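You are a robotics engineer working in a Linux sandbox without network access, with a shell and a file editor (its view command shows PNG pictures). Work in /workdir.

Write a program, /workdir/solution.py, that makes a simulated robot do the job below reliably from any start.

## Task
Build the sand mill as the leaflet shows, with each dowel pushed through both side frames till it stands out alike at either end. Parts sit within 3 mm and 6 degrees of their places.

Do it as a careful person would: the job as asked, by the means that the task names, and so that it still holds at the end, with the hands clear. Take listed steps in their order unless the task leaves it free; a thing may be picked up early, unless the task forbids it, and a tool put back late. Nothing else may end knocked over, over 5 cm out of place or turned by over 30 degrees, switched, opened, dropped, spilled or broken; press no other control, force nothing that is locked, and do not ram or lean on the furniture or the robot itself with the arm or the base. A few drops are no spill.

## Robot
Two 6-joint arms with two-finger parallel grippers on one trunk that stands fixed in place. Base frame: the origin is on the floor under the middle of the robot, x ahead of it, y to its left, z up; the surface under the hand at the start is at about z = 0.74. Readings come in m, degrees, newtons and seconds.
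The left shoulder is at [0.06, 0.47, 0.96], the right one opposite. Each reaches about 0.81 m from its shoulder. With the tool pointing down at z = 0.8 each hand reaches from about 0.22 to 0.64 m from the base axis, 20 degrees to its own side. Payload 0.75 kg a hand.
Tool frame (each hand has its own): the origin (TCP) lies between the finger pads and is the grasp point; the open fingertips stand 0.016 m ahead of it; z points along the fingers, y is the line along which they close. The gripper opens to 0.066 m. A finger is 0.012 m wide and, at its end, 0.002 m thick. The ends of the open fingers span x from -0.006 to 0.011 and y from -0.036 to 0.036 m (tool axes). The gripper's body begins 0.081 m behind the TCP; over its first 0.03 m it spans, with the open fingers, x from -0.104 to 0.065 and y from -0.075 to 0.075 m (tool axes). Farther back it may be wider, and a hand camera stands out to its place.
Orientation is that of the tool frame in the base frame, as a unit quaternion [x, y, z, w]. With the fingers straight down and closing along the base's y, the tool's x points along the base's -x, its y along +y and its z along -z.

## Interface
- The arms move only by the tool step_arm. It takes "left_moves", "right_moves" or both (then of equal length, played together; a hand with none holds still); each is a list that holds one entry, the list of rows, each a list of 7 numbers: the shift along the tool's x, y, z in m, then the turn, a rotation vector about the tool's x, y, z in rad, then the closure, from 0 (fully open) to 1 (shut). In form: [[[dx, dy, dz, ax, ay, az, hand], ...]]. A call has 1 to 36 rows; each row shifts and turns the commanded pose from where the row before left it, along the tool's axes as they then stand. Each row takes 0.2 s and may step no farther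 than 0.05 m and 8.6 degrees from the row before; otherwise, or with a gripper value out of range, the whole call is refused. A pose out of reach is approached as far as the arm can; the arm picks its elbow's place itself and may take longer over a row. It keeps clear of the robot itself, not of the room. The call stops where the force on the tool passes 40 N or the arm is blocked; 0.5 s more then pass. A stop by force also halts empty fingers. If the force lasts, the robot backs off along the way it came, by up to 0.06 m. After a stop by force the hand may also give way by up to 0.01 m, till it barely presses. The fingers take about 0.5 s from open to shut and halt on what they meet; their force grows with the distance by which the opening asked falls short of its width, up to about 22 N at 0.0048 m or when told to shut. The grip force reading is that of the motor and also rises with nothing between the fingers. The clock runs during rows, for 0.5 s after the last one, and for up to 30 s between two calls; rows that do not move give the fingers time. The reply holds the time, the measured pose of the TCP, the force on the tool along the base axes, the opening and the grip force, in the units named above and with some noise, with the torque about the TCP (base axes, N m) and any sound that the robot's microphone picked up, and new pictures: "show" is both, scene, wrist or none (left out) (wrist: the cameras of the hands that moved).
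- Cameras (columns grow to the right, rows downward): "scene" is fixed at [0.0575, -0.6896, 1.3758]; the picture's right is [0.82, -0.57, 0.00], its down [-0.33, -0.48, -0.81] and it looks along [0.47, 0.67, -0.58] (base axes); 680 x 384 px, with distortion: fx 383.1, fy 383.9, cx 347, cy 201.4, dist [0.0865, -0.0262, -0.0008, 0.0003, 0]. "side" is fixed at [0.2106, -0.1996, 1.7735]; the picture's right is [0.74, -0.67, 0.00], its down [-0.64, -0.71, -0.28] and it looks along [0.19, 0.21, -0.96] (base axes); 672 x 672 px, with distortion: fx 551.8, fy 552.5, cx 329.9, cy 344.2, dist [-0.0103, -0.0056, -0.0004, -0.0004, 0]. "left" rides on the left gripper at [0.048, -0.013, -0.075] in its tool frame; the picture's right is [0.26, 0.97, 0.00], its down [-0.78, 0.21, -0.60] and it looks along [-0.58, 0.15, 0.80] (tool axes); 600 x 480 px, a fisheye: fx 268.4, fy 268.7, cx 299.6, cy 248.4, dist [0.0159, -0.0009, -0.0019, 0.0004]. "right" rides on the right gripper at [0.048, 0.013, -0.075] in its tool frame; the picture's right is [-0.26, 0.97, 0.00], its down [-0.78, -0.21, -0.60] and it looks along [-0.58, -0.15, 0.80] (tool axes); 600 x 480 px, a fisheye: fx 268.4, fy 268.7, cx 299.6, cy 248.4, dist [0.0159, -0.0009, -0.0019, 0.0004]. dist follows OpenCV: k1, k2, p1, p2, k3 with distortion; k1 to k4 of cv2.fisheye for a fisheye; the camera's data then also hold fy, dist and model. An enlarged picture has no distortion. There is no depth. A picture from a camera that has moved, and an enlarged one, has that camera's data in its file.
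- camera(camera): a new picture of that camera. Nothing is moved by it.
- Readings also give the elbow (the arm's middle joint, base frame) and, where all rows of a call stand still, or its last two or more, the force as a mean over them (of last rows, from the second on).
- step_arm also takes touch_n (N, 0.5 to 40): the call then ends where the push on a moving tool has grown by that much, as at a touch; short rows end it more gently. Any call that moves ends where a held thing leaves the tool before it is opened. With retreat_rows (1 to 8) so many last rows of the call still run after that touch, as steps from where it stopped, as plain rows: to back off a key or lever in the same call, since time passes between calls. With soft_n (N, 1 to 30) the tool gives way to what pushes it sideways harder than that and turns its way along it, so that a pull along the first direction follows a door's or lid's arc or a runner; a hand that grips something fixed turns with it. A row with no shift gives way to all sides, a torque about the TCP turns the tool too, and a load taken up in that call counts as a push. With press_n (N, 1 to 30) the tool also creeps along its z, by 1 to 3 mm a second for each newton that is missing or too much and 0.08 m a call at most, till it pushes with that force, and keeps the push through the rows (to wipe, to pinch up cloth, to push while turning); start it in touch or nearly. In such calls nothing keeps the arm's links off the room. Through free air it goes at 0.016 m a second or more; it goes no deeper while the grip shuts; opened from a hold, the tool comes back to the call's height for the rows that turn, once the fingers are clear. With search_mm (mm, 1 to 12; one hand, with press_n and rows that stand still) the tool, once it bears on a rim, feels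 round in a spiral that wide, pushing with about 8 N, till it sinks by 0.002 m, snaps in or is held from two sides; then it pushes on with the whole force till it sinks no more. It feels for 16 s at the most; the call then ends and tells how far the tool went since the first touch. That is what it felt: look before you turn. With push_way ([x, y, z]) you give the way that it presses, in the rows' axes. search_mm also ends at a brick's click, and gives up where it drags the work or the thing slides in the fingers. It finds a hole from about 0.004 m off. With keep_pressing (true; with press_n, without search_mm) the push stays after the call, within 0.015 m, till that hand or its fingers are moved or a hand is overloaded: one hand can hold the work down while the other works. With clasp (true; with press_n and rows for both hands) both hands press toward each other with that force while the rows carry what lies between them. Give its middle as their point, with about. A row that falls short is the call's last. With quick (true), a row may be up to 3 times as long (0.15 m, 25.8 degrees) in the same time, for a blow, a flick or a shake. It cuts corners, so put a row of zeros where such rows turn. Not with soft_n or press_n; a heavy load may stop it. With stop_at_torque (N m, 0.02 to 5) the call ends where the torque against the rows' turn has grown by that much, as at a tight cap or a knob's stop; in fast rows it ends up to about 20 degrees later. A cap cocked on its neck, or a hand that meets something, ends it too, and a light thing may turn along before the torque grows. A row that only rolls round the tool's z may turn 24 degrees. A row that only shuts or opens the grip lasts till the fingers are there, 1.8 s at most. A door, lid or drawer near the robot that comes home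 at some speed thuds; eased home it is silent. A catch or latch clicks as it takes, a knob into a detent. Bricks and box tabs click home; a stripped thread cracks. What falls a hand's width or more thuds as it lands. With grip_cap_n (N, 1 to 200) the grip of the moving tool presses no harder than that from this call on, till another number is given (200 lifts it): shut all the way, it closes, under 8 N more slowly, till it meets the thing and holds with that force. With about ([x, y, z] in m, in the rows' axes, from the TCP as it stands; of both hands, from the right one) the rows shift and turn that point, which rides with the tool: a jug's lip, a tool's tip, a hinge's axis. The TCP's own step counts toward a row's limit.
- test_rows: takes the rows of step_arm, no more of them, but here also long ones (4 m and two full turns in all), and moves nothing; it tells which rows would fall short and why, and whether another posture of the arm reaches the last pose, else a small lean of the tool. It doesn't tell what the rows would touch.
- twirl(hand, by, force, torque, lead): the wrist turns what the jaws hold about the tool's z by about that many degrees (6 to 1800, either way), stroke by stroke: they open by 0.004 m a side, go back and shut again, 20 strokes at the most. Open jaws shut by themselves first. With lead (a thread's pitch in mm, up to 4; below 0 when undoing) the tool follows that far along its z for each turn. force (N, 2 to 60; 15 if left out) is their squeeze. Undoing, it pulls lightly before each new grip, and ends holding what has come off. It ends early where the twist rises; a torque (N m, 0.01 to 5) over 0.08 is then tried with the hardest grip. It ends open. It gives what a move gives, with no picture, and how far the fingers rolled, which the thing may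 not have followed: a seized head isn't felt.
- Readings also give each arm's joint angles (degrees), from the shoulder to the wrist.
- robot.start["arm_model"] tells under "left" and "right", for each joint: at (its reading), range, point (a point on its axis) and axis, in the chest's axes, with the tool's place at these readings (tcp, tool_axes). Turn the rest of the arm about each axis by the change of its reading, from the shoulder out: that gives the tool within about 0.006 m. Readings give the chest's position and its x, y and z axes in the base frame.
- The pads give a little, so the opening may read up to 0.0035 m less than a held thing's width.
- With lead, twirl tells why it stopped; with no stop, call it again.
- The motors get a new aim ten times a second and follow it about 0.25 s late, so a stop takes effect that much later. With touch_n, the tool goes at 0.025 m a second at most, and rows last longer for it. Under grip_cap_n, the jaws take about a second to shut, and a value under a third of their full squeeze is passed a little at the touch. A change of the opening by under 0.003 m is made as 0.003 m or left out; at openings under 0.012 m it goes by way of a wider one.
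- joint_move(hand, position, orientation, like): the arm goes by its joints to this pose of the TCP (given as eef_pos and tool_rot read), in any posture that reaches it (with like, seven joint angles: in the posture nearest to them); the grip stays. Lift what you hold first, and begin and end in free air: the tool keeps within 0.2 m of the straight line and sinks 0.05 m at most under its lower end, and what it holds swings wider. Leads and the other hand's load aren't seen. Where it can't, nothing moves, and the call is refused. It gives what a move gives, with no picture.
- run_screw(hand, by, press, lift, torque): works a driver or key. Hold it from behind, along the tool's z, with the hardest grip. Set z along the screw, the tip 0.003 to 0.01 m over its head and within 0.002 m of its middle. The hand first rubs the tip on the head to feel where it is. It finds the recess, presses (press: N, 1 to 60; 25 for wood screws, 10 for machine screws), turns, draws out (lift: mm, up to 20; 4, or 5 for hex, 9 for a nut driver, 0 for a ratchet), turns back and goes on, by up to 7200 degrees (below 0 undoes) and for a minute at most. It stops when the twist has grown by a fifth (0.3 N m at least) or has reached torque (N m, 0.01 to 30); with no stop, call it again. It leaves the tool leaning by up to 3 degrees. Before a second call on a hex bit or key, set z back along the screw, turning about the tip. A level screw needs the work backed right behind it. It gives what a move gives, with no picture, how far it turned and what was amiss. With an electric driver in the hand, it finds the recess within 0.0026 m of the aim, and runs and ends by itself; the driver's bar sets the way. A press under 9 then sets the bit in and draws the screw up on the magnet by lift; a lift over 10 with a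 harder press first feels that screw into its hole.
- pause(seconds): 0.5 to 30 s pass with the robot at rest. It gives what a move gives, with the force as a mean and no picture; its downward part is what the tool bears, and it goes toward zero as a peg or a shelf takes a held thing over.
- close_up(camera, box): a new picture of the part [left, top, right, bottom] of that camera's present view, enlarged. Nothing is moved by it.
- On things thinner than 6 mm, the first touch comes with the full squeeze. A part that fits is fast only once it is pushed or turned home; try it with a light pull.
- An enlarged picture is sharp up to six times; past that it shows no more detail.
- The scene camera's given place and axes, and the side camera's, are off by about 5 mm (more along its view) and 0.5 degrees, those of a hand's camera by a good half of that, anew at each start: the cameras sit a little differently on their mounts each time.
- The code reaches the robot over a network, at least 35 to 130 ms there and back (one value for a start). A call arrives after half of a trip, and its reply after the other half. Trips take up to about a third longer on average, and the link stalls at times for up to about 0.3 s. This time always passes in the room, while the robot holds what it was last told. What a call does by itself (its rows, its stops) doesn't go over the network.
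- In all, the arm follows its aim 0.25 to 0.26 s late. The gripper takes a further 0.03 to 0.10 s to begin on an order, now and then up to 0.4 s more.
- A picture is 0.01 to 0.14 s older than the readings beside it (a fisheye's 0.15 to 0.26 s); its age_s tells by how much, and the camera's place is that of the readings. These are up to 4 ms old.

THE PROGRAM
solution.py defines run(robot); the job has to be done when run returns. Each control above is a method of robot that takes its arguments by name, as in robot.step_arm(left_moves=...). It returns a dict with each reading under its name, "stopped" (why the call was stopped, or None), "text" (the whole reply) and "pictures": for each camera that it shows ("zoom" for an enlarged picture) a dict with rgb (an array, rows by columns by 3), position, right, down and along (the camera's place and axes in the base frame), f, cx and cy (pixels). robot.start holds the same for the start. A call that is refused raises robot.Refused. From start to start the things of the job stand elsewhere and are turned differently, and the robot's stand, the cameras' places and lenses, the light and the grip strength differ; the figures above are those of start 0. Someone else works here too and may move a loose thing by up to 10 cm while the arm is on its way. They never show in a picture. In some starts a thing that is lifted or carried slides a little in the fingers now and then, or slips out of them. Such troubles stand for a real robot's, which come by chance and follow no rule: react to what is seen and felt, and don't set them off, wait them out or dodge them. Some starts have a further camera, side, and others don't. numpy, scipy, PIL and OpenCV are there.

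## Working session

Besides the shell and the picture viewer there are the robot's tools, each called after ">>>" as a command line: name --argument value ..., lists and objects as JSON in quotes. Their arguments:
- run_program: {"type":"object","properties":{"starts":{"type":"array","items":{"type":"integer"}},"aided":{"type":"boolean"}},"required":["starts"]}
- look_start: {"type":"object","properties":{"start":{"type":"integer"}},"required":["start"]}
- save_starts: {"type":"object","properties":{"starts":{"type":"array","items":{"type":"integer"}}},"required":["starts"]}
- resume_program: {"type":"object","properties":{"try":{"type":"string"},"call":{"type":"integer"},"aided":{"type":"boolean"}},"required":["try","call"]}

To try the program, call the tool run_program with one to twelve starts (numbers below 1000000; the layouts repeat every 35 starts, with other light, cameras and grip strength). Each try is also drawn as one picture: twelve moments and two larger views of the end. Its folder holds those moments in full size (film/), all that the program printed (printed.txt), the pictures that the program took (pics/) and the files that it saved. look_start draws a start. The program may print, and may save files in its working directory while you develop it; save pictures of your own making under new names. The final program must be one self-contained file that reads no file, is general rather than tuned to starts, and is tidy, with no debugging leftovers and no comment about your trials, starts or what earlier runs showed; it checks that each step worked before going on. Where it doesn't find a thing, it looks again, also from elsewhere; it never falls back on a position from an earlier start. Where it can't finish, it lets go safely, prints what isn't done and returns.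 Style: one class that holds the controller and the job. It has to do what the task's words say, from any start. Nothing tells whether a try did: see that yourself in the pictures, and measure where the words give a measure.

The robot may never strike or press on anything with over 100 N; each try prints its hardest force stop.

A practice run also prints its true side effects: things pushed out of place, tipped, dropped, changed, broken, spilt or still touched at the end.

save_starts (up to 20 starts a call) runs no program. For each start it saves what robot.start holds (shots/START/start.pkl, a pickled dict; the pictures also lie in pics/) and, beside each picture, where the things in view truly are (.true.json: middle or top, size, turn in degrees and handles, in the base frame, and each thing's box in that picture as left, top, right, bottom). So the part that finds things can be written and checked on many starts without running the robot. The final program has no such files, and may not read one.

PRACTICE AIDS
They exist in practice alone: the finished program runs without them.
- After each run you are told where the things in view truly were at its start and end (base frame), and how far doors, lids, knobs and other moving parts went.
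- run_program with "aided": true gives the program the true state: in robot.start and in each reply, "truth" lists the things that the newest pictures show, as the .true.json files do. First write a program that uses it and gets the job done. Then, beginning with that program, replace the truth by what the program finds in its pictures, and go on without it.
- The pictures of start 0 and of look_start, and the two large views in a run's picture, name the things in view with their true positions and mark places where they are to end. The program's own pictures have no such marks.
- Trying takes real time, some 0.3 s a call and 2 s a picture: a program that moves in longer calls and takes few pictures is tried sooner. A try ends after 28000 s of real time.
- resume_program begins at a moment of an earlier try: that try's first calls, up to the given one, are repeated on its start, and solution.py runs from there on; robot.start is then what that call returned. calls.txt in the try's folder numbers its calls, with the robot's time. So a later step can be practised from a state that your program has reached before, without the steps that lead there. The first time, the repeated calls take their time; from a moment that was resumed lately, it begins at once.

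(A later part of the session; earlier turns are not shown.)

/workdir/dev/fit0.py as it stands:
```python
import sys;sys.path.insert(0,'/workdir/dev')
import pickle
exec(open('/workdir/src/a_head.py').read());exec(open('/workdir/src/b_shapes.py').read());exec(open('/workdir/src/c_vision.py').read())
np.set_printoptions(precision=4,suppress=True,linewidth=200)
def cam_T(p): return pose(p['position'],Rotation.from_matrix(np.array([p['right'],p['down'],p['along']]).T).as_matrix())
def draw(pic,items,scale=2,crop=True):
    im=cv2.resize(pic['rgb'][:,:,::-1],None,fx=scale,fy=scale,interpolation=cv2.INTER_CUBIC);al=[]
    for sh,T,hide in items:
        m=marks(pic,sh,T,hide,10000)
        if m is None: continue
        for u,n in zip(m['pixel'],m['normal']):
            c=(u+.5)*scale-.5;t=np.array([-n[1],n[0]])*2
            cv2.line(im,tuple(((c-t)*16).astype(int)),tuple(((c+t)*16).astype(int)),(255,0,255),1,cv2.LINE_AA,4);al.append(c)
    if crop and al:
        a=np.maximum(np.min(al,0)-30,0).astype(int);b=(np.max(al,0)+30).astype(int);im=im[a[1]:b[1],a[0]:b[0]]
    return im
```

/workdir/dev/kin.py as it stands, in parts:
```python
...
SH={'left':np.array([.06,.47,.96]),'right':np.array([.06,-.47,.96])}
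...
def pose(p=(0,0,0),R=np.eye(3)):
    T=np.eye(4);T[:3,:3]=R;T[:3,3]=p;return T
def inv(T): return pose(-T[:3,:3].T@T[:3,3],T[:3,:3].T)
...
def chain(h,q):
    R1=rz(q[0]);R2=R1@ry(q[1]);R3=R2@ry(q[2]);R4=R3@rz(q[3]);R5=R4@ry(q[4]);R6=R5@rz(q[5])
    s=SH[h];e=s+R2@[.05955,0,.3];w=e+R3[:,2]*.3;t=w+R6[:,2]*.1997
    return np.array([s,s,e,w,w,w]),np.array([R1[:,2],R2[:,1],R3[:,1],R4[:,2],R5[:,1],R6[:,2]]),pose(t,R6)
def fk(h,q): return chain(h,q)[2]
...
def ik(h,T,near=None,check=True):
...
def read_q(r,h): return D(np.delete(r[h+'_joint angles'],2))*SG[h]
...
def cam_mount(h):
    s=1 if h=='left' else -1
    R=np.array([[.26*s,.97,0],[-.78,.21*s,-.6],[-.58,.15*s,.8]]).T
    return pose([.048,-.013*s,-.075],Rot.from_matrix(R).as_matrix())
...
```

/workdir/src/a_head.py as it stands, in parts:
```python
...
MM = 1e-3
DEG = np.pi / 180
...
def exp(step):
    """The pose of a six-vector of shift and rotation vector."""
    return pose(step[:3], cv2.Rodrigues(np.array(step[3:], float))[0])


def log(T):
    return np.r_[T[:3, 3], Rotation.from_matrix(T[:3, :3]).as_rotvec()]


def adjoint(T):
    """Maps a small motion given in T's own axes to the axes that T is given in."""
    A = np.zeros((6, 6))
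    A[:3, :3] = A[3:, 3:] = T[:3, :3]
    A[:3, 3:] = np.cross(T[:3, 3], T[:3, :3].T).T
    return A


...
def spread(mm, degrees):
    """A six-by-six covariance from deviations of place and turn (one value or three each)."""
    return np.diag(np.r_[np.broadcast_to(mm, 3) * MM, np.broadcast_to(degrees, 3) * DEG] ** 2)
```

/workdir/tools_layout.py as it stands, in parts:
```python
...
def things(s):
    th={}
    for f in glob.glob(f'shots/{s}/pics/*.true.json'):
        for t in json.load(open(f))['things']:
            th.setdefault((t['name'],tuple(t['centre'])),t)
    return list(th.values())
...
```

View /workdir/tmp/leaflet.png

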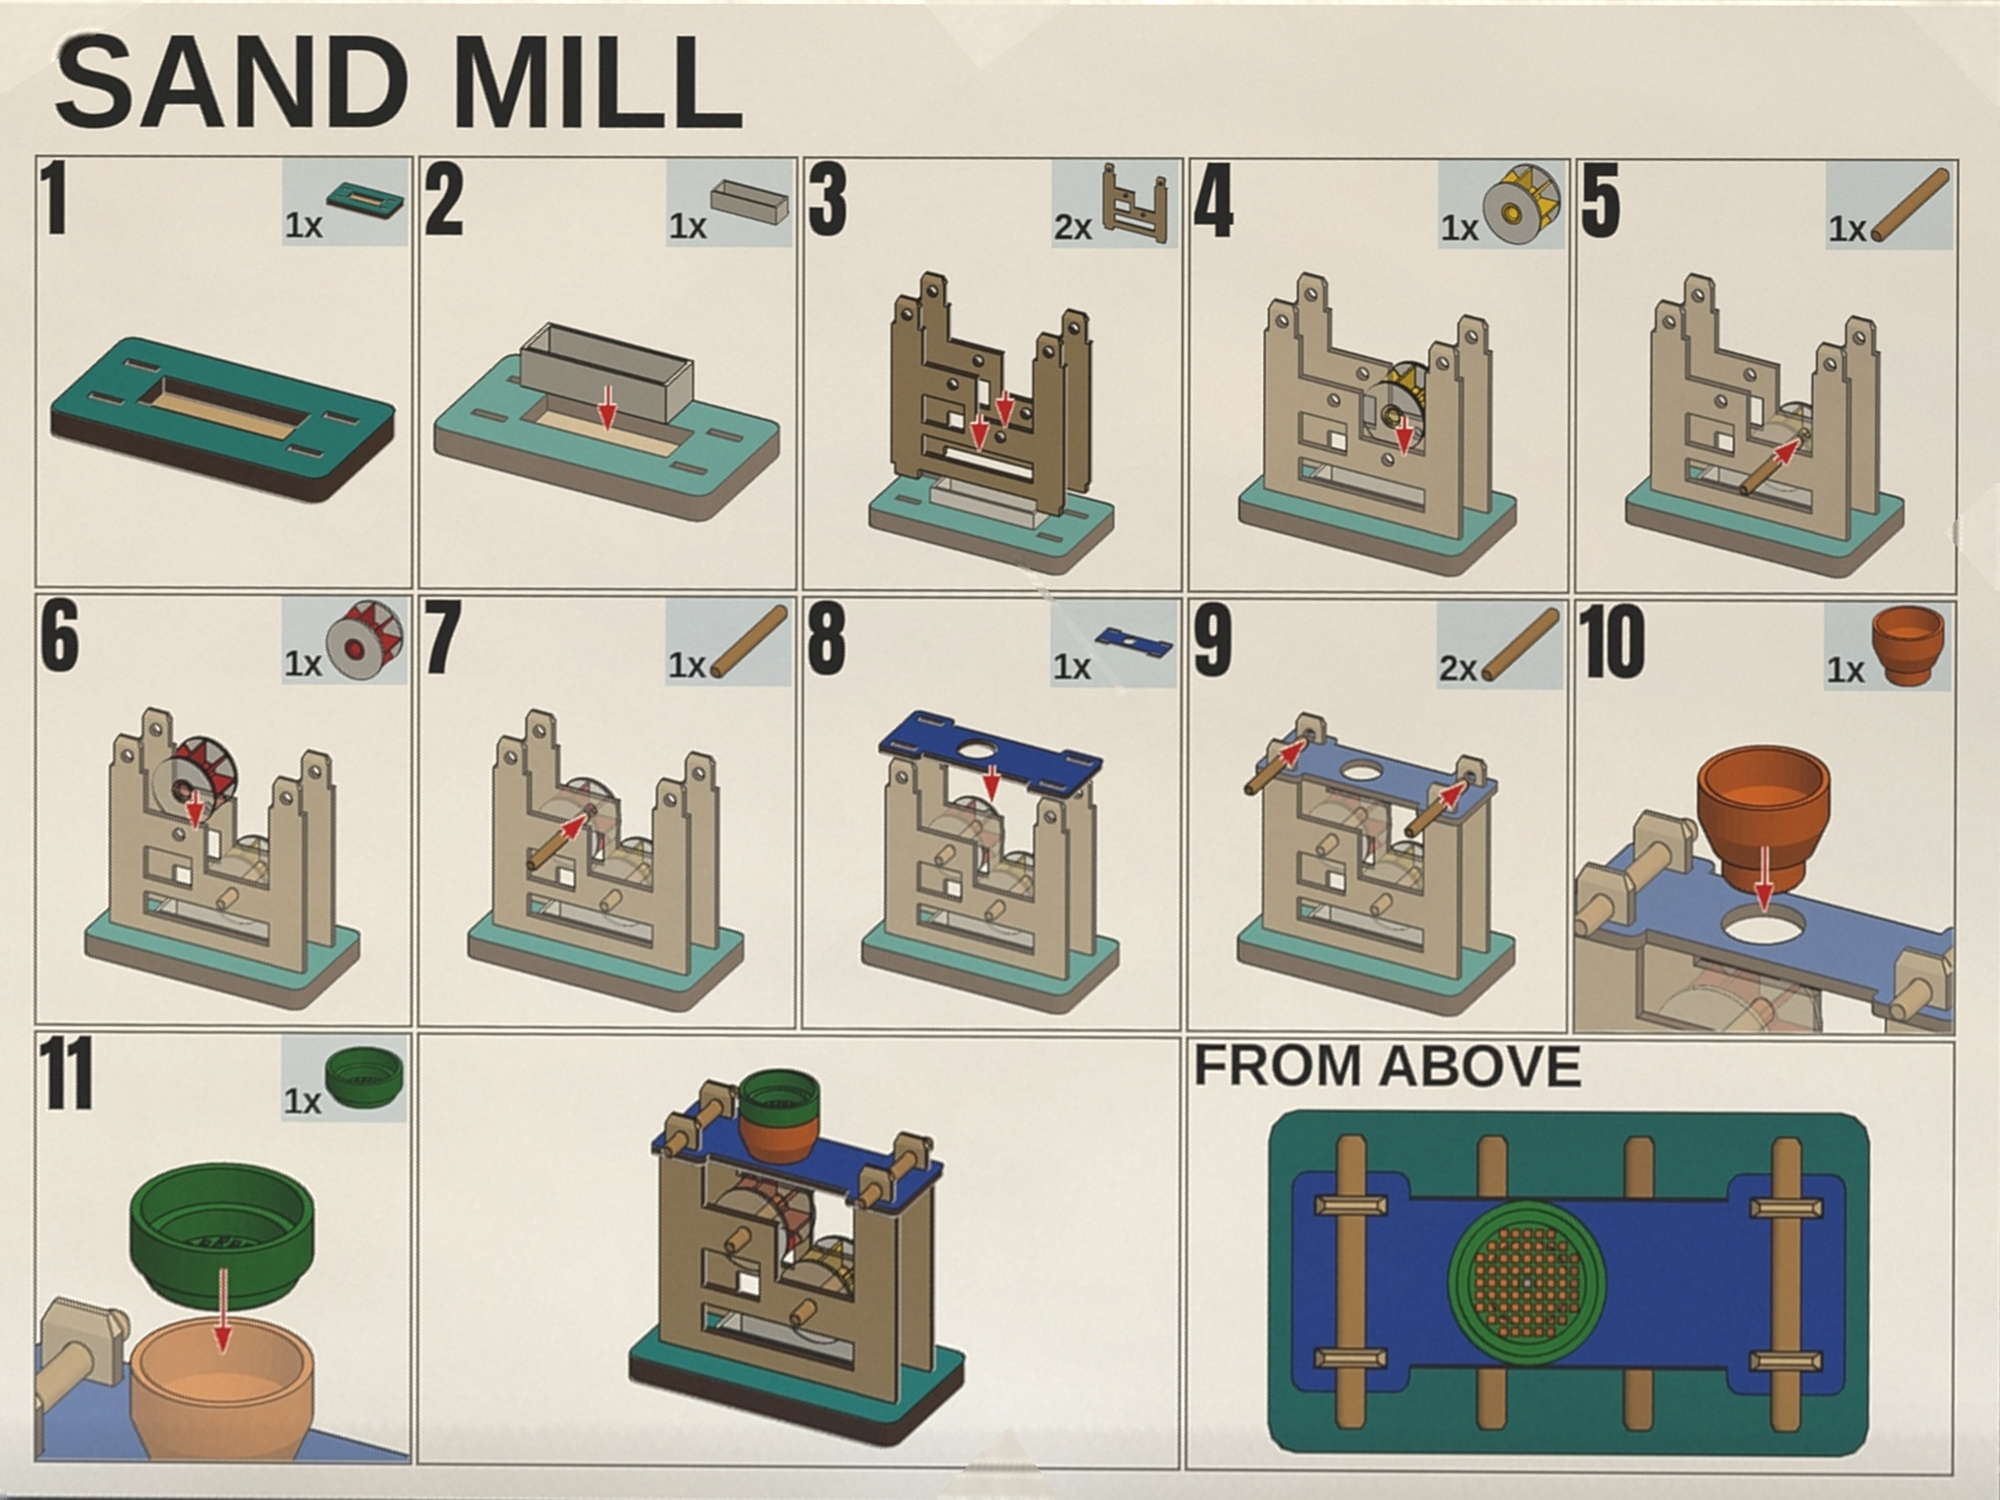

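View /workdir/tmp/layouts.png

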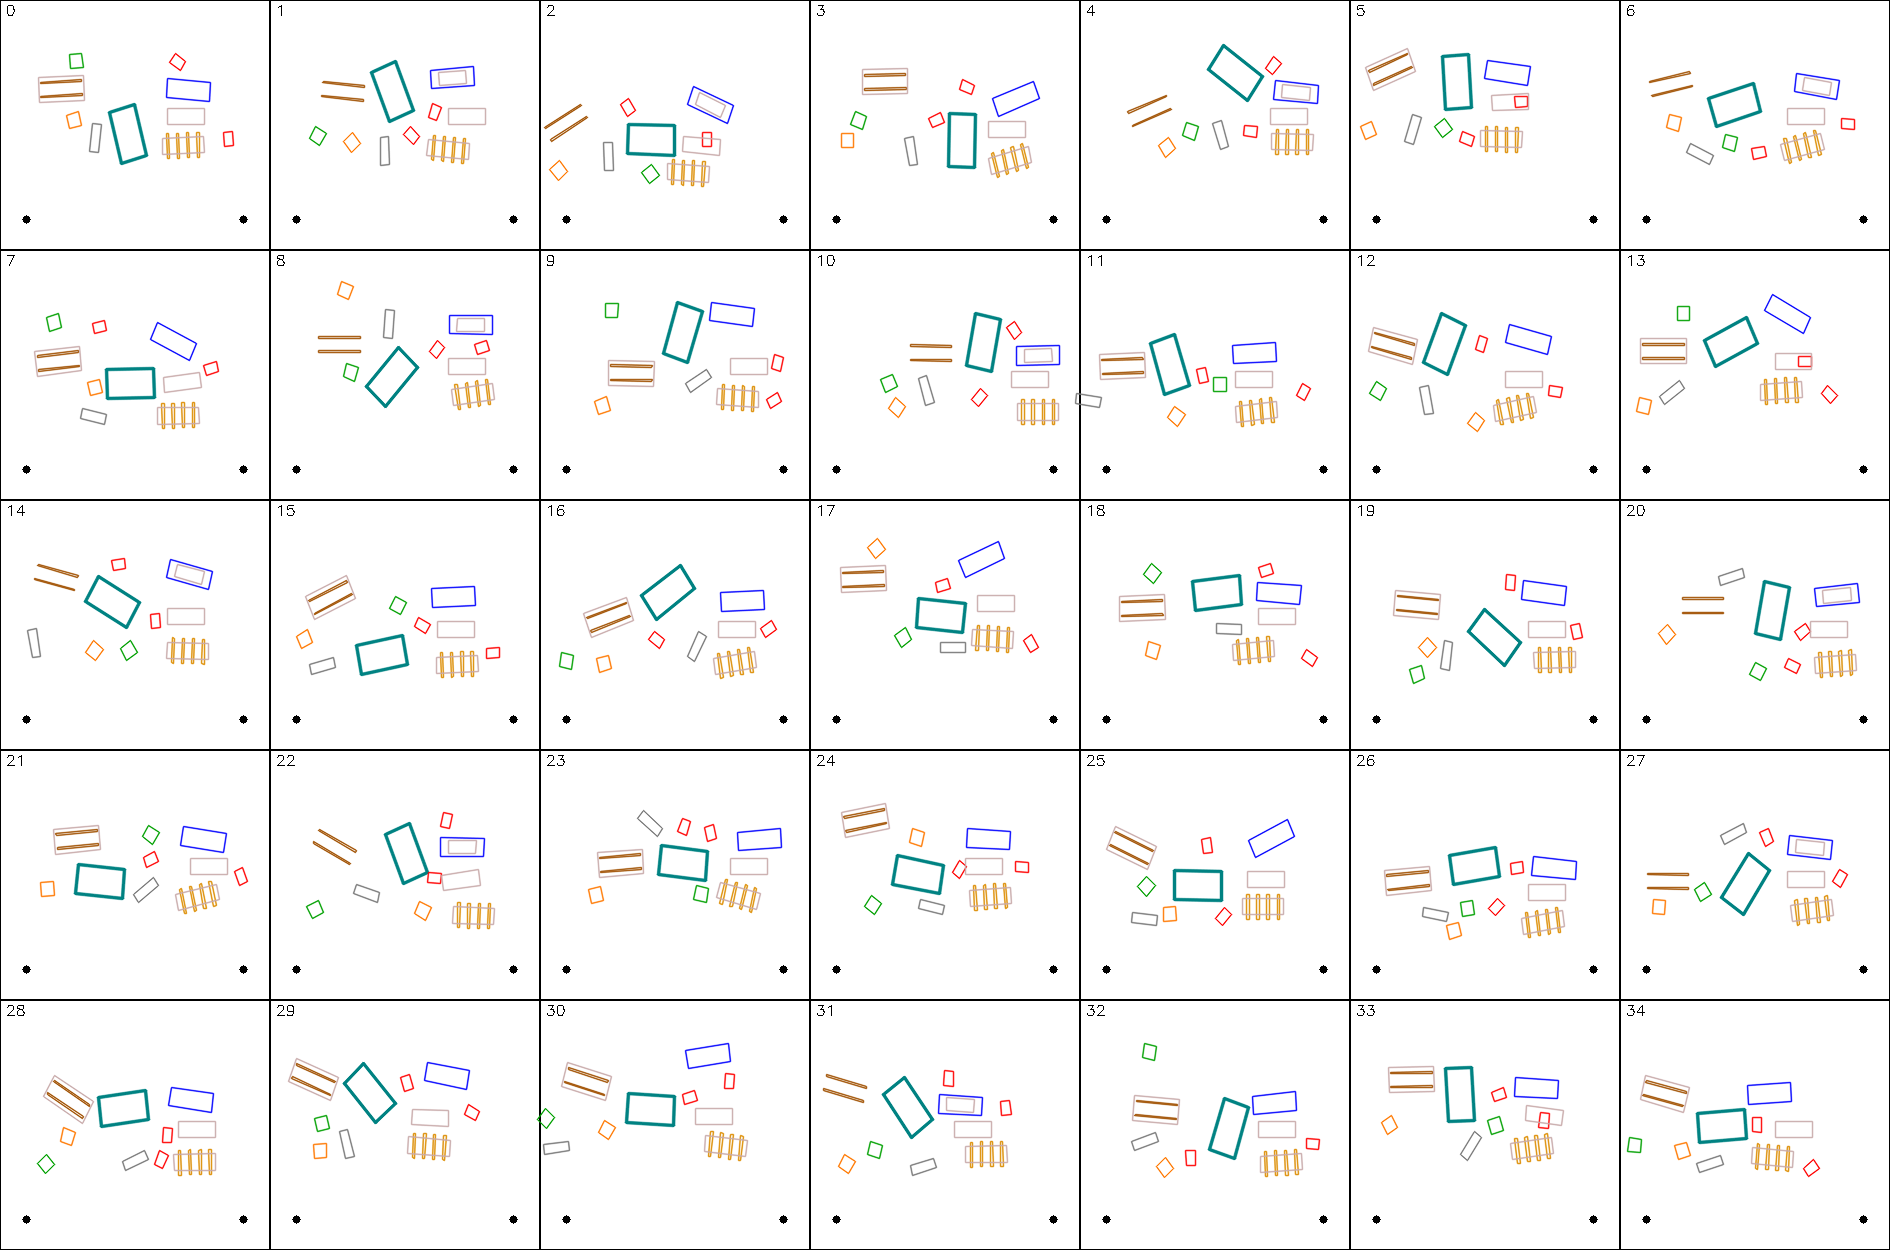

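View /workdir/start0/pics/000_side.png

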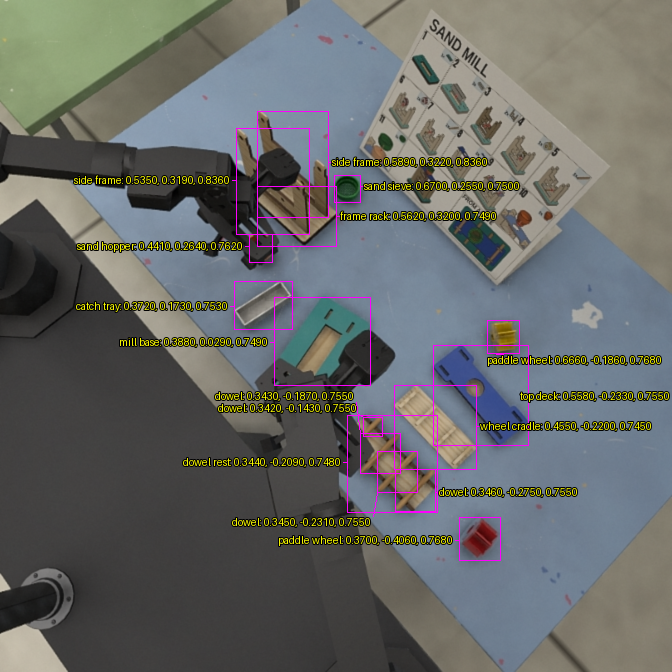

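```bash
cd /workdir && cat runs/009_start0/printed.txt | head -20; ls runs/009_start0; python3 -c "
import pickle
s=pickle.load(open('shots/0/start.pkl','rb'))
print(s.keys());print(s['text'][:3000]); print(s['arm_model'])
from tools_layout import things
for t in things(0): print(t)
"
```

```text
{'name': 'mill base', 'centre': [0.388, 0.029, 0.749], 'size': [0.204, 0.112, 0.018], 'yaw': 15.0, 'tilt': 0, 'foot_top_z': [0.74, 0.758]}
calls.txt
film
film.png
log.pkl
pics
printed.txt
solution.py
dict_keys(['stopped', 'text', 't', 'left_eef_pos', 'left_tool_rot', 'left_ft_force', 'left_ft_torque', 'left_opening', 'left_finger_force', 'left_joint angles', 'left_elbow', 'right_eef_pos', 'right_tool_rot', 'right_ft_force', 'right_ft_torque', 'right_opening', 'right_finger_force', 'right_joint angles', 'right_elbow', 'chest position', 'chest axes', 'pictures', 'arm_model'])
t: 0.0
left_eef_pos: [0.3734, 0.1869, 0.9914]
left_tool_rot: [0.002, 1.0, 0.006, -0.005]
left_ft_force: [0.0, -0.3, 1.1]
left_ft_torque: [0.03, 0.01, 0.0]
left_opening: 0.0661
left_finger_force: 0.0
left_joint angles: [42.1, 13.7, 0.0, 85.1, 0.0, 82.1, 41.9]
left_elbow: [0.1561, 0.3829, 1.2371]
right_eef_pos: [0.2633, -0.1183, 1.0682]
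right_tool_rot: [-0.002, 1.0, -0.007, -0.004]
right_ft_force: [0.8, 0.1, 0.3]
right_ft_torque: [-0.01, 0.0, -0.01]
right_opening: 0.0661
right_finger_force: 0.0
right_joint angles: [60.0, 9.9, 0.0, 75.7, 0.0, 95.4, 59.7]
right_elbow: [0.115, -0.3739, 1.2451]
chest position: [-0.0, -0.0001, 0.96]
chest axes: [[1.0, 0.0, 0.0], [0.0, 1.0, 0.0], [0.0, 0.0, 1.0]]
{'left': {'at': [42.12, 13.74, 0.0, 85.1, -0.05, 82.08, 41.93], 'range': [[-175.0, 175.0], [-104.0, 70.0], [0.0, 0.0], [2.0, 178.0], [-175.0, 175.0], [-105.0, 126.0], [-175.0, 175.0]], 'point': [[0.06, 0.47, -0.048], [0.06, 0.47, 0.0], [0.06, 0.47, 0.0], [0.1558, 0.3834, 0.2773], [0.3023, 0.2508, 0.2465], [0.3756, 0.1846, 0.2311], [0.3744, 0.1858, 0.1264]], 'axis': [[0.0, 0.0, -1.0], [0.6707, 0.7417, 0.0], [0.0, 0.0, 0.0], [0.6707, 0.7417, 0.0], [-0.7329, 0.6628, 0.1538], [0.6708, 0.7416, 0.0008], [0.0115, -0.0115, 0.9999]], 'slides': [False, False, False, False, False, False, False], 'tcp': [0.3734, 0.1869, 0.0314], 'tool_axes': [[-0.9999, 0.0027, 0.0107], [0.0028, 0.9999, 0.0115], [-0.0107, 0.0115, -0.9999]]}, 'right': {'at': [59.97, 9.92, 0.0, 75.68, 0.03, 95.35, 59.72], 'range': [[-175.0, 175.0], [-104.0, 70.0], [0.0, 0.0], [2.0, 178.0], [-175.0, 175.0], [-105.0, 126.0], [-175.0, 175.0]], 'point': [[0.06, -0.47, -0.048], [0.06, -0.47, 0.0], [0.06, -0.47, 0.0], [0.1152, -0.3745, 0.2853], [0.215, -0.2018, 0.3006], [0.2649, -0.1155, 0.3082], [0.264, -0.117, 0.2035]], 'axis': [[0.0, 0.0, 1.0], [-0.8658, 0.5005, 0.0], [0.0, 0.0, 0.0], [-0.8658, 0.5005, 0.0], [0.499, 0.8632, 0.0766], [-0.8658, 0.5004, 0.0006], [-0.0088, -0.0141, -0.9999]], 'slides': [False, False, False, False, False, False, False], 'tcp': [0.2632, -0.1183, 0.1085], 'tool_axes': [[-1.0, -0.0035, 0.0081], [-0.0036, 0.9999, -0.0141], [-0.008, -0.0141, -0.9999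]]}}
{'name': 'mill base', 'centre': [0.388, 0.029, 0.749], 'size': [0.204, 0.112, 0.018], 'yaw': 15.0, 'tilt': 0, 'foot_top_z': [0.74, 0.758], 'box': [274, 297, 370, 385]}
{'name': 'catch tray', 'centre': [0.372, 0.173, 0.753], 'size': [0.108, 0.038, 0.027], 'yaw': -7.0, 'tilt': 0, 'foot_top_z': [0.74, 0.767], 'box': [234, 281, 292, 329]}
{'name': 'side frame', 'centre': [0.589, 0.322, 0.836], 'size': [0.18, 0.006, 0.178], 'yaw': -87.0, 'tilt': 0, 'foot_top_z': [0.747, 0.925], 'box': [257, 111, 328, 217]}
{'name': 'side frame', 'centre': [0.535, 0.319, 0.836], 'size': [0.18, 0.006, 0.178], 'yaw': -87.0, 'tilt': 0, 'foot_top_z': [0.747, 0.925], 'box': [236, 128, 309, 234]}
{'name': 'paddle wheel', 'centre': [0.666, -0.186, 0.768], 'size': [0.056, 0.04, 0.056], 'yaw': 56.0, 'tilt': 0, 'foot_top_z': [0.74, 0.796], 'box': [487, 320, 519, 353]}
{'name': 'paddle wheel', 'centre': [0.37, -0.406, 0.768], 'size': [0.056, 0.04, 0.056], 'yaw': 6.0, 'tilt': 0, 'foot_top_z': [0.74, 0.796], 'box': [459, 517, 500, 560]}
{'name': 'dowel', 'centre': [0.342, -0.143, 0.755], 'size': [0.01, 0.096, 0.01], 'yaw': -88.0, 'tilt': 8, 'foot_top_z': [0.749, 0.761], 'box': [363, 417, 382, 436]}
{'name': 'dowel', 'centre': [0.343, -0.187, 0.755], 'size': [0.01, 0.096, 0.01], 'yaw': -88.0, 'tilt': 8, 'foot_top_z': [0.749, 0.761], 'box': [360, 433, 400, 473]}
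{'name': 'dowel', 'centre': [0.345, -0.231, 0.755], 'size': [0.01, 0.096, 0.01], 'yaw': -88.0, 'tilt': 8, 'foot_top_z': [0.749, 0.761], 'box': [377, 451, 417, 492]}
{'name': 'dowel', 'centre': [0.346, -0.275, 0.755], 'size': [0.01, 0.096, 0.01], 'yaw': -88.0, 'tilt': 8, 'foot_top_z': [0.749, 0.761], 'box': [395, 469, 435, 511]}
{'name': 'top deck', 'centre': [0.558, -0.233, 0.755], 'size': [0.188, 0.072, 0.006], 'yaw': -95.0, 'tilt': 0, 'foot_top_z': [0.752, 0.758], 'box': [433, 345, 528, 445]}
{'name': 'sand hopper', 'centre': [0.441, 0.264, 0.762], 'size': [0.054, 0.054, 0.044], 'yaw': -77.0, 'tilt': 0, 'foot_top_z': [0.74, 0.784], 'box': [249, 234, 272, 262]}
{'name': 'sand sieve', 'centre': [0.67, 0.255, 0.75], 'size': [0.054, 0.054, 0.021], 'yaw': -85.0, 'tilt': 0, 'foot_top_z': [0.74, 0.761], 'box': [334, 175, 360, 202]}
{'name': 'frame rack', 'centre': [0.562, 0.32, 0.749], 'size': [0.196, 0.096, 0.018], 'yaw': -87.0, 'tilt': 0, 'foot_top_z': [0.74, 0.758], 'box': [257, 186, 336, 246]}
{'name': 'dowel rest', 'centre': [0.344, -0.209, 0.748], 'size': [0.18, 0.062, 0.016], 'yaw': -88.0, 'tilt': 0, 'foot_top_z': [0.74, 0.756], 'box': [347, 415, 437, 512]}
{'name': 'wheel cradle', 'centre': [0.455, -0.22, 0.745], 'size': [0.16, 0.06, 0.01], 'yaw': -90.0, 'tilt': 0, 'foot_top_z': [0.74, 0.75], 'box': [394, 385, 476, 469]}
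```

```bash
cd /workdir && cat > tmp/k2.py <<'EOF'
import sys;sys.path.insert(0,'/workdir/dev')
from fit0 import *
import kin
from scipy.optimize import least_squares
K=pickle.load(open('tmp/kin.pkl','rb'))
def grav(h,q):
    P,A,T=kin.chain(h,q)
    s,e,w=P[0],P[2],P[3];t=T[:3,3]
    # unit masses at: upper arm middle, forearm middle, wrist, gripper
    pts=[((s+e)/2,0.8,2),((e+w)/2,0.7,4),(w+(t-w)*.45,0.8,6)]
    tau=np.zeros(6)
    for p,m,n in pts:
        for j in range(n): tau[j]+=A[j]@np.cross(p-P[j],[0,0,-9.81*m])
    return tau
def model(h,q,x,d,feat):
    dq=x[:6]*DEG
    i=6
    if 'sag' in feat: dq=dq+x[i:i+6]*DEG*d['tau']/[1,4,2,.5,.5,.1];i+=6
    if 'gain' in feat: dq=dq+x[i:i+6]*DEG*q;i+=6
    if 'back' in feat: dq=dq+x[i:i+6]*DEG*d['dir'];i+=6
    if 'sgn' in feat: dq=dq+x[i:i+6]*DEG*np.tanh(d['tau']/.05);i+=6
    if 'ecc' in feat: dq=dq+x[i:i+6]*DEG*np.sin(q)+x[i+6:i+12]*DEG*np.cos(q);i+=12
    T=kin.fk(h,q+dq)
    if 'base' in feat:
        S=pose(kin.SH[h]);T=S@exp(x[i:i+6]*[MM,MM,MM,DEG,DEG,DEG])@inv(S)@T;i+=6
    M=kin.cam_mount(h)@exp(x[i:i+6]*[MM,MM,MM,DEG,DEG,DEG])
    return T@M
for feat in ([],['sag'],['sag','base'],['sag','back','base'],['sag','sgn','base'],['sag','gain','base'],['sag','ecc','base'],['sag','back','sgn','gain','ecc','base']):
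  print(feat)
  for s in K:
    for h in kin.SH:
        D=[d for d in K[s] if d['h']==h and d['share']>.7]
        for d in D:
            q=kin.read_q(d['read'],h);q=kin.ik(h,d['Tread']@inv(kin.cam_mount(h)),q,False) if 0 else q
            d['q']=q;d['tau']=grav(h,q);d['dir']=np.sign(kin.ik(h,d['cmd'][h],q,False)-q)
            C=np.linalg.inv(d['H'])+adjoint(inv(d['Tcb']))@spread(.3,.06)@adjoint(inv(d['Tcb'])).T
            d['L']=np.linalg.cholesky(np.linalg.inv(C)).T
        n=12+6*len(feat)+6*('ecc' in feat)
        def res(x):
            return np.r_[np.concatenate([d['L']@log(inv(d['Tcb'])@inv(model(h,d['q'],x,d,feat))@d['W']) for d in D]),x/5]
        r=least_squares(res,np.zeros(n),loss='soft_l1')
        E=np.array([log(inv(model(h,d['q'],r.x,d,feat)@inv(kin.cam_mount(h)))@d['W']@inv(d['Tcb'])@inv(kin.cam_mount(h))) for d in D])*[1e3,1e3,1e3,57.3,57.3,57.3]
        print(s,h,len(D),'rms',np.round(np.sqrt((E**2).mean(0)),2),np.round(r.x,1) if len(feat)<4 else '')
EOF
time python3 tmp/k2.py
```

```text
[]
0 left 32 rms [0.64 0.92 0.4  0.26 0.16 0.1 ] [-1.3 -0.2  0.3  3.1 -0.9 -1.9 -1.2 -2.9  5.  -0.3  0.7 -0.4]
0 right 32 rms [0.71 0.69 0.47 0.21 0.2  0.09] [ 0.8  0.   0.3 -2.1 -1.1 -2.2 -1.7 -0.1  4.9 -0.   0.2 -0.7]
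7 left 31 rms [1.36 1.05 0.45 0.3  0.32 0.09] [ 0.6 -0.1  0.2 -0.2  0.9  0.6  0.6  2.3  2.2 -0.2  0.2  0.2]
7 right 32 rms [1.38 1.33 0.44 0.34 0.36 0.19] [ 0.6  0.1  0.  -0.2 -1.4 -0.7 -0.5  0.7 -4.2 -0.   0.  -0.3]
19 left 32 rms [0.63 0.75 0.37 0.21 0.17 0.1 ] [-0.5  0.1 -0.1  0.8 -0.7 -0.9  1.4  3.6 -0.3 -0.   1.3 -1.7]
19 right 32 rms [1.44 1.29 0.55 0.32 0.41 0.12] [-0.3  0.2 -0.2  1.8 -0.2 -1.9 -0.5 -0.4 -5.1 -0.5  0.7 -1.1]
['sag']
0 left 32 rms [0.56 0.79 0.38 0.23 0.14 0.08] [-1.3  0.3  0.   3.2 -0.8 -1.8 -0.  -0.2  0.  -0.1  0.1  0.  -1.1 -2.3  4.4 -0.3  0.7 -0.4]
0 right 32 rms [0.68 0.66 0.43 0.2  0.19 0.08] [ 0.8 -0.1  0.2 -2.1 -1.1 -2.2 -0.   0.1  0.1 -0.   0.1 -0.  -1.7  0.1  4.8 -0.   0.2 -0.7]
7 left 31 rms [1.15 0.65 0.44 0.19 0.27 0.08] [ 0.6  0.7  0.4 -0.2  1.   0.6  0.  -0.2 -0.4 -0.3  0.1  0.   0.8  3.6  0.7 -0.1  0.2  0.2]
7 right 32 rms [1.1  0.99 0.42 0.24 0.25 0.12] [ 0.5 -0.9  0.6 -0.2 -1.5 -0.7  0.   0.2 -0.   0.3 -0.   0.  -0.4 -0.6 -2.3  0.   0.  -0.3]
19 left 32 rms [0.59 0.71 0.34 0.21 0.17 0.11] [-0.5 -0.1 -0.8  0.8 -0.7 -0.9 -0.   0.1  0.4 -0.  -0.   0.   1.4  3.6 -0.4 -0.   1.3 -1.7]
19 right 32 rms [1.21 0.96 0.52 0.24 0.34 0.11] [-0.3 -0.6 -0.2  1.8 -0.4 -1.9 -0.   0.2  0.2  0.3  0.   0.  -0.5 -1.3 -3.6 -0.5  0.7 -1.1]
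['sag', 'base']
0 left 32 rms [0.34 0.55 0.34 0.14 0.11 0.06] [-0.4  0.   0.4  3.3 -0.9 -1.5  0.  -0.1  0.1  0.1 -0.1 -0.  -3.  -4.1 -0.2 -0.3  0.1 -0.4 -1.1 -2.5  4.4 -0.3  0.6 -0.3]
0 right 32 rms [0.53 0.54 0.35 0.14 0.17 0.07] [ 0.5 -0.3  0.6 -2.1 -1.  -2.1 -0.   0.1 -0.2 -0.1  0.   0.   1.9 -0.6 -0.1 -0.4 -0.2  0.5 -1.9  0.4  4.1 -0.1  0.1 -0.5]
7 left 31 rms [0.5  0.43 0.3  0.1  0.13 0.06] [ 0.1  0.   0.3 -0.3  0.9  0.5 -0.   0.  -0.1 -0.   0.  -0.   3.5 -0.2  1.7  0.2 -0.2  0.1  0.9  2.7  1.6 -0.2  0.3 -0. ]
7 right 32 rms [0.43 0.55 0.31 0.11 0.1  0.06] [ 0.  -0.1 -0.3 -0.3 -1.5 -0.8 -0.   0.   0.1  0.1  0.1 -0.  -6.1  0.5  0.1  0.1  0.3  0.  -0.2 -0.5 -1.7  0.1  0.2 -0.6]
19 left 32 rms [0.46 0.44 0.31 0.13 0.12 0.07] [ 0.  -0.6 -0.6  0.8 -0.6 -0.6  0.   0.1  0.3 -0.2 -0.  -0.  -5.3 -2.7 -1.2  0.4  0.2  0.   1.6  3.7 -0.3  0.   1.1 -1.6]
19 right 32 rms [0.6  0.36 0.47 0.09 0.19 0.07] [-0.  -0.3 -0.4  1.7 -0.3 -1.6 -0.   0.  -0.  -0.1  0.   0.   0.1 -3.9 -1.5 -0.1  0.2 -0.  -0.3 -1.2 -3.5 -0.4  0.7 -1.2]
['sag', 'back', 'base']
0 left 32 rms [0.32 0.57 0.34 0.15 0.11 0.06] [-0.4  0.1  0.6  3.3 -0.9 -1.6  0.  -0.1 -0.   0.1 -0.1  0.   0.  -0.  -0.   0.  -0.   0.  -2.4 -3.8 -0.1 -0.4  0.  -0.4 -1.1 -2.6  4.5 -0.3  0.6 -0.3]
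0 right 32 rms [0.57 0.54 0.33 0.13 0.16 0.06] [ 0.5 -0.3  0.6 -2.1 -1.  -2.1 -0.   0.1 -0.2 -0.1 -0.  -0.   0.   0.   0.  -0.   0.   0.   2.1 -0.7 -0.1 -0.3 -0.2  0.5 -1.8  0.3  4.2 -0.   0.1 -0.5]
7 left 31 rms [0.49 0.43 0.28 0.1  0.13 0.05] [ 0.1  0.1  0.4 -0.3  0.5  0.5 -0.  -0.  -0.1 -0.   0.   0.  -0.  -0.  -0.  -0.  -0.5  0.   3.4 -0.   1.7  0.2 -0.2  0.1  0.9  2.8  1.4 -0.2  0.3 -0. ]
7 right 32 rms [0.44 0.53 0.3  0.11 0.1  0.06] [-0.  -0.2 -0.3 -0.3 -1.5 -0.8  0.   0.   0.1  0.1  0.1 -0.   0.   0.   0.   0.   0.  -0.  -6.2  0.6 -0.1  0.1  0.3 -0.  -0.2 -0.5 -1.8  0.1  0.2 -0.6]
19 left 32 rms [0.45 0.43 0.3  0.12 0.12 0.06] [ 0.  -0.6 -0.9  0.8 -0.6 -0.5  0.   0.1  0.5 -0.1  0.   0.   0.  -0.   0.  -0.   0.   0.  -5.4 -3.1 -1.6  0.3  0.2  0.   1.6  3.9 -0.3  0.   1.1 -1.6]
19 right 32 rms [0.61 0.36 0.48 0.09 0.19 0.07] [-0.1 -0.3 -0.4  1.7 -0.3 -1.6  0.   0.1  0.  -0.1  0.  -0.   0.  -0.   0.   0.   0.  -0.  -0.  -3.7 -1.4 -0.   0.2 -0.1 -0.3 -1.2 -3.5 -0.4  0.7 -1.2]
['sag', 'sgn', 'base']
0 left 32 rms [0.33 0.55 0.34 0.14 0.11 0.06] [-0.4  0.   0.2  3.3 -0.9 -1.5 -0.  -0.1  0.1  0.1 -0.   0.   0.   0.   0.2  0.  -0.   0.  -2.9 -4.1 -0.2 -0.3  0.1 -0.4 -1.1 -2.5  4.4 -0.3  0.6 -0.3]
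0 right 32 rms [0.53 0.52 0.34 0.14 0.17 0.06] [ 0.5 -0.2  0.3 -2.1 -1.  -2.1 -0.   0.1 -0.2 -0.1  0.1 -0.   0.  -0.2  0.3 -0.  -0.1  0.   1.7 -0.6 -0.1 -0.5 -0.1  0.5 -1.9  0.4  4.1 -0.1  0.1 -0.5]
7 left 31 rms [0.49 0.45 0.3  0.1  0.13 0.06] [ 0.1 -0.   0.1 -0.3  0.9  0.5 -0.   0.   0.  -0.   0.2 -0.   0.  -0.   0.1  0.  -0.   0.   3.7 -0.3  1.5  0.2 -0.2  0.1  0.9  2.7  1.5 -0.2  0.3 -0. ]
7 right 32 rms [0.44 0.56 0.31 0.11 0.1  0.06] [ 0.  -0.1 -0.1 -0.3 -1.5 -0.9  0.   0.   0.1  0.1  0.1 -0.   0.  -0.1 -0.1 -0.  -0.  -0.  -6.2  0.5  0.   0.1  0.3 -0.  -0.2 -0.5 -1.8  0.1  0.2 -0.6]
19 left 32 rms [0.46 0.43 0.31 0.13 0.12 0.07] [ 0.  -0.3 -0.3  0.8 -0.6 -0.6  0.   0.1  0.3 -0.1  0.  -0.  -0.  -0.3 -0.3 -0.  -0.  -0.  -5.2 -2.7 -1.1  0.4  0.2  0.   1.6  3.7 -0.3  0.   1.1 -1.6]
19 right 32 rms [0.6  0.37 0.47 0.09 0.19 0.07] [-0.  -0.1 -0.2  1.7 -0.3 -1.6  0.   0.  -0.  -0.1 -0.  -0.  -0.  -0.1 -0.2 -0.   0.  -0.  -0.1 -3.9 -1.4 -0.   0.2 -0.  -0.3 -1.2 -3.4 -0.4  0.7 -1.2]
['sag', 'gain', 'base']
0 left 32 rms [0.31 0.53 0.35 0.14 0.1  0.06] [-0.5  0.8 -1.3  3.3 -1.2 -1.5  0.  -0.4  0.7  0.2 -0.1 -0.  -0.2  0.5  0.2  0.1  0.2  0.  -3.4 -3.1  1.3 -0.4  0.1 -0.5 -1.  -2.4  4.3 -0.3  0.6 -0.3]
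0 right 32 rms [0.54 0.56 0.36 0.14 0.17 0.07] [ 0.5 -0.1  0.4 -2.1 -1.  -2.1 -0.  -0.1 -0.  -0.1 -0.   0.  -0.   0.3 -0.   0.   0.   0.   2.  -0.2 -0.7 -0.4 -0.2  0.5 -1.9  0.7  3.8 -0.   0.1 -0.5]
7 left 31 rms [0.5  0.44 0.31 0.11 0.13 0.06] [ 0.1  0.1  0.2 -0.3  0.6  0.5 -0.   0.  -0.   0.3  0.2  0.   0.1  0.2  0.2  0.2  0.3  0.   3.8 -0.3  1.9  0.  -0.4  0.1  0.8  2.2  2.3 -0.2  0.3 -0. ]
7 right 32 rms [0.41 0.54 0.31 0.11 0.11 0.06] [-0.1  0.1 -1.3 -0.3 -1.6 -0.9  0.  -0.2  0.6  0.1  0.1 -0.   0.1  0.5  0.2 -0.1  0.1 -0.  -6.2  0.4  0.7  0.3  0.2 -0.1 -0.2 -1.2 -0.9  0.1  0.2 -0.6]
19 left 32 rms [0.46 0.42 0.31 0.13 0.12 0.06] [ 0.  -0.4 -0.4  0.8 -0.5 -0.6 -0.  -0.   0.3 -0.4 -0.1 -0.   0.  -0.  -0.1 -0.2 -0.1  0.  -5.2 -2.9 -1.6  0.4  0.3  0.   1.6  3.9 -0.5  0.   1.1 -1.6]
19 right 32 rms [0.61 0.37 0.45 0.1  0.19 0.07] [-0.1 -0.8  0.3  1.7 -0.3 -1.6 -0.   0.4 -0.4 -0.1  0.1  0.   0.1 -0.4 -0.   0.   0.  -0.   0.6 -3.7 -2.3 -0.1  0.2 -0.1 -0.3 -1.3 -3.4 -0.4  0.6 -1.1]
['sag', 'ecc', 'base']
0 left 32 rms [0.3  0.52 0.35 0.14 0.1  0.05] [-0.6  0.9 -1.1  3.2 -1.  -1.5 -0.  -0.6  1.   0.4 -0.2 -0.  -0.4  0.8 -0.1  0.3  0.1  0.   0.1  0.  -0.3  0.1 -0.1  0.  -3.2 -3.3  1.2 -0.4  0.1 -0.6 -1.  -2.5  4.5 -0.3  0.6 -0.3]
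0 right 32 rms [0.54 0.54 0.36 0.14 0.17 0.06] [ 0.5  0.2  0.4 -2.2 -0.7 -2.1 -0.   0.  -0.   0.  -0.1  0.  -0.  -0.2  0.1  0.3 -0.3  0.   0.1 -0.3  0.1  0.1 -0.2  0.   1.9 -0.4 -0.5 -0.4 -0.2  0.5 -1.9  0.8  3.6 -0.   0.1 -0.5]
7 left 31 rms [0.47 0.46 0.31 0.12 0.12 0.05] [ 0.4 -1.4  1.3 -0.5  0.1  0.5 -0.   1.2 -0.2  0.4  0.3 -0.   0.6 -0.9 -0.5  0.3  0.9 -0.  -0.2  0.2 -0.6  0.2 -0.2  0.   4.   0.3  2.8 -0.1 -0.4  0.4  0.9  1.8  2.8 -0.2  0.3 -0.1]
7 right 32 rms [0.44 0.52 0.31 0.11 0.11 0.06] [-0.1 -0.1 -0.5 -0.5 -1.7 -0.8  0.   0.5  0.3  0.2  0.1 -0.   0.3 -0.6 -0.  -0.   0.3 -0.   0.  -0.5 -0.3  0.2  0.  -0.  -5.8  0.3  0.8  0.2  0.2 -0.1 -0.2 -1.7 -0.5  0.1  0.2 -0.6]
19 left 32 rms [0.43 0.43 0.31 0.13 0.11 0.06] [ 0.1 -0.4 -0.8  0.8 -0.7 -0.6 -0.  -0.4  0.6 -0.3 -0.1 -0.   0.2  0.6 -0.2 -0.2  0.   0.  -0.1  0.3  0.  -0.1  0.1  0.  -4.9 -2.5 -1.   0.3  0.2  0.1  1.6  3.6 -0.3 -0.   1.1 -1.6]
19 right 32 rms [0.57 0.39 0.44 0.11 0.18 0.07] [-0.3 -0.5 -0.2  1.8 -0.2 -1.6  0.  -0.1 -0.   0.   0.1 -0.   0.5  0.5 -0.1 -0.1 -0.1 -0.   0.3  0.5 -0.  -0.  -0.1 -0.   0.4 -3.6 -1.4  0.2 -0.  -0.3 -0.3 -1.6 -2.9 -0.4  0.7 -1.1]
['sag', 'back', 'sgn', 'gain', 'ecc', 'base']
0 left 32 rms [0.29 0.52 0.34 0.14 0.1  0.05] 
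0 right 32 rms [0.54 0.51 0.33 0.14 0.16 0.06] 
7 left 31 rms [0.44 0.48 0.28 0.12 0.12 0.05] 
7 right 32 rms [0.46 0.49 0.29 0.1  0.11 0.06] 
19 left 32 rms [0.39 0.42 0.31 0.13 0.11 0.06] 
19 right 32 rms [0.55 0.37 0.43 0.1  0.16 0.07] 
real	2m23.851s
user	2m33.575s
sys	0m0.109s
```

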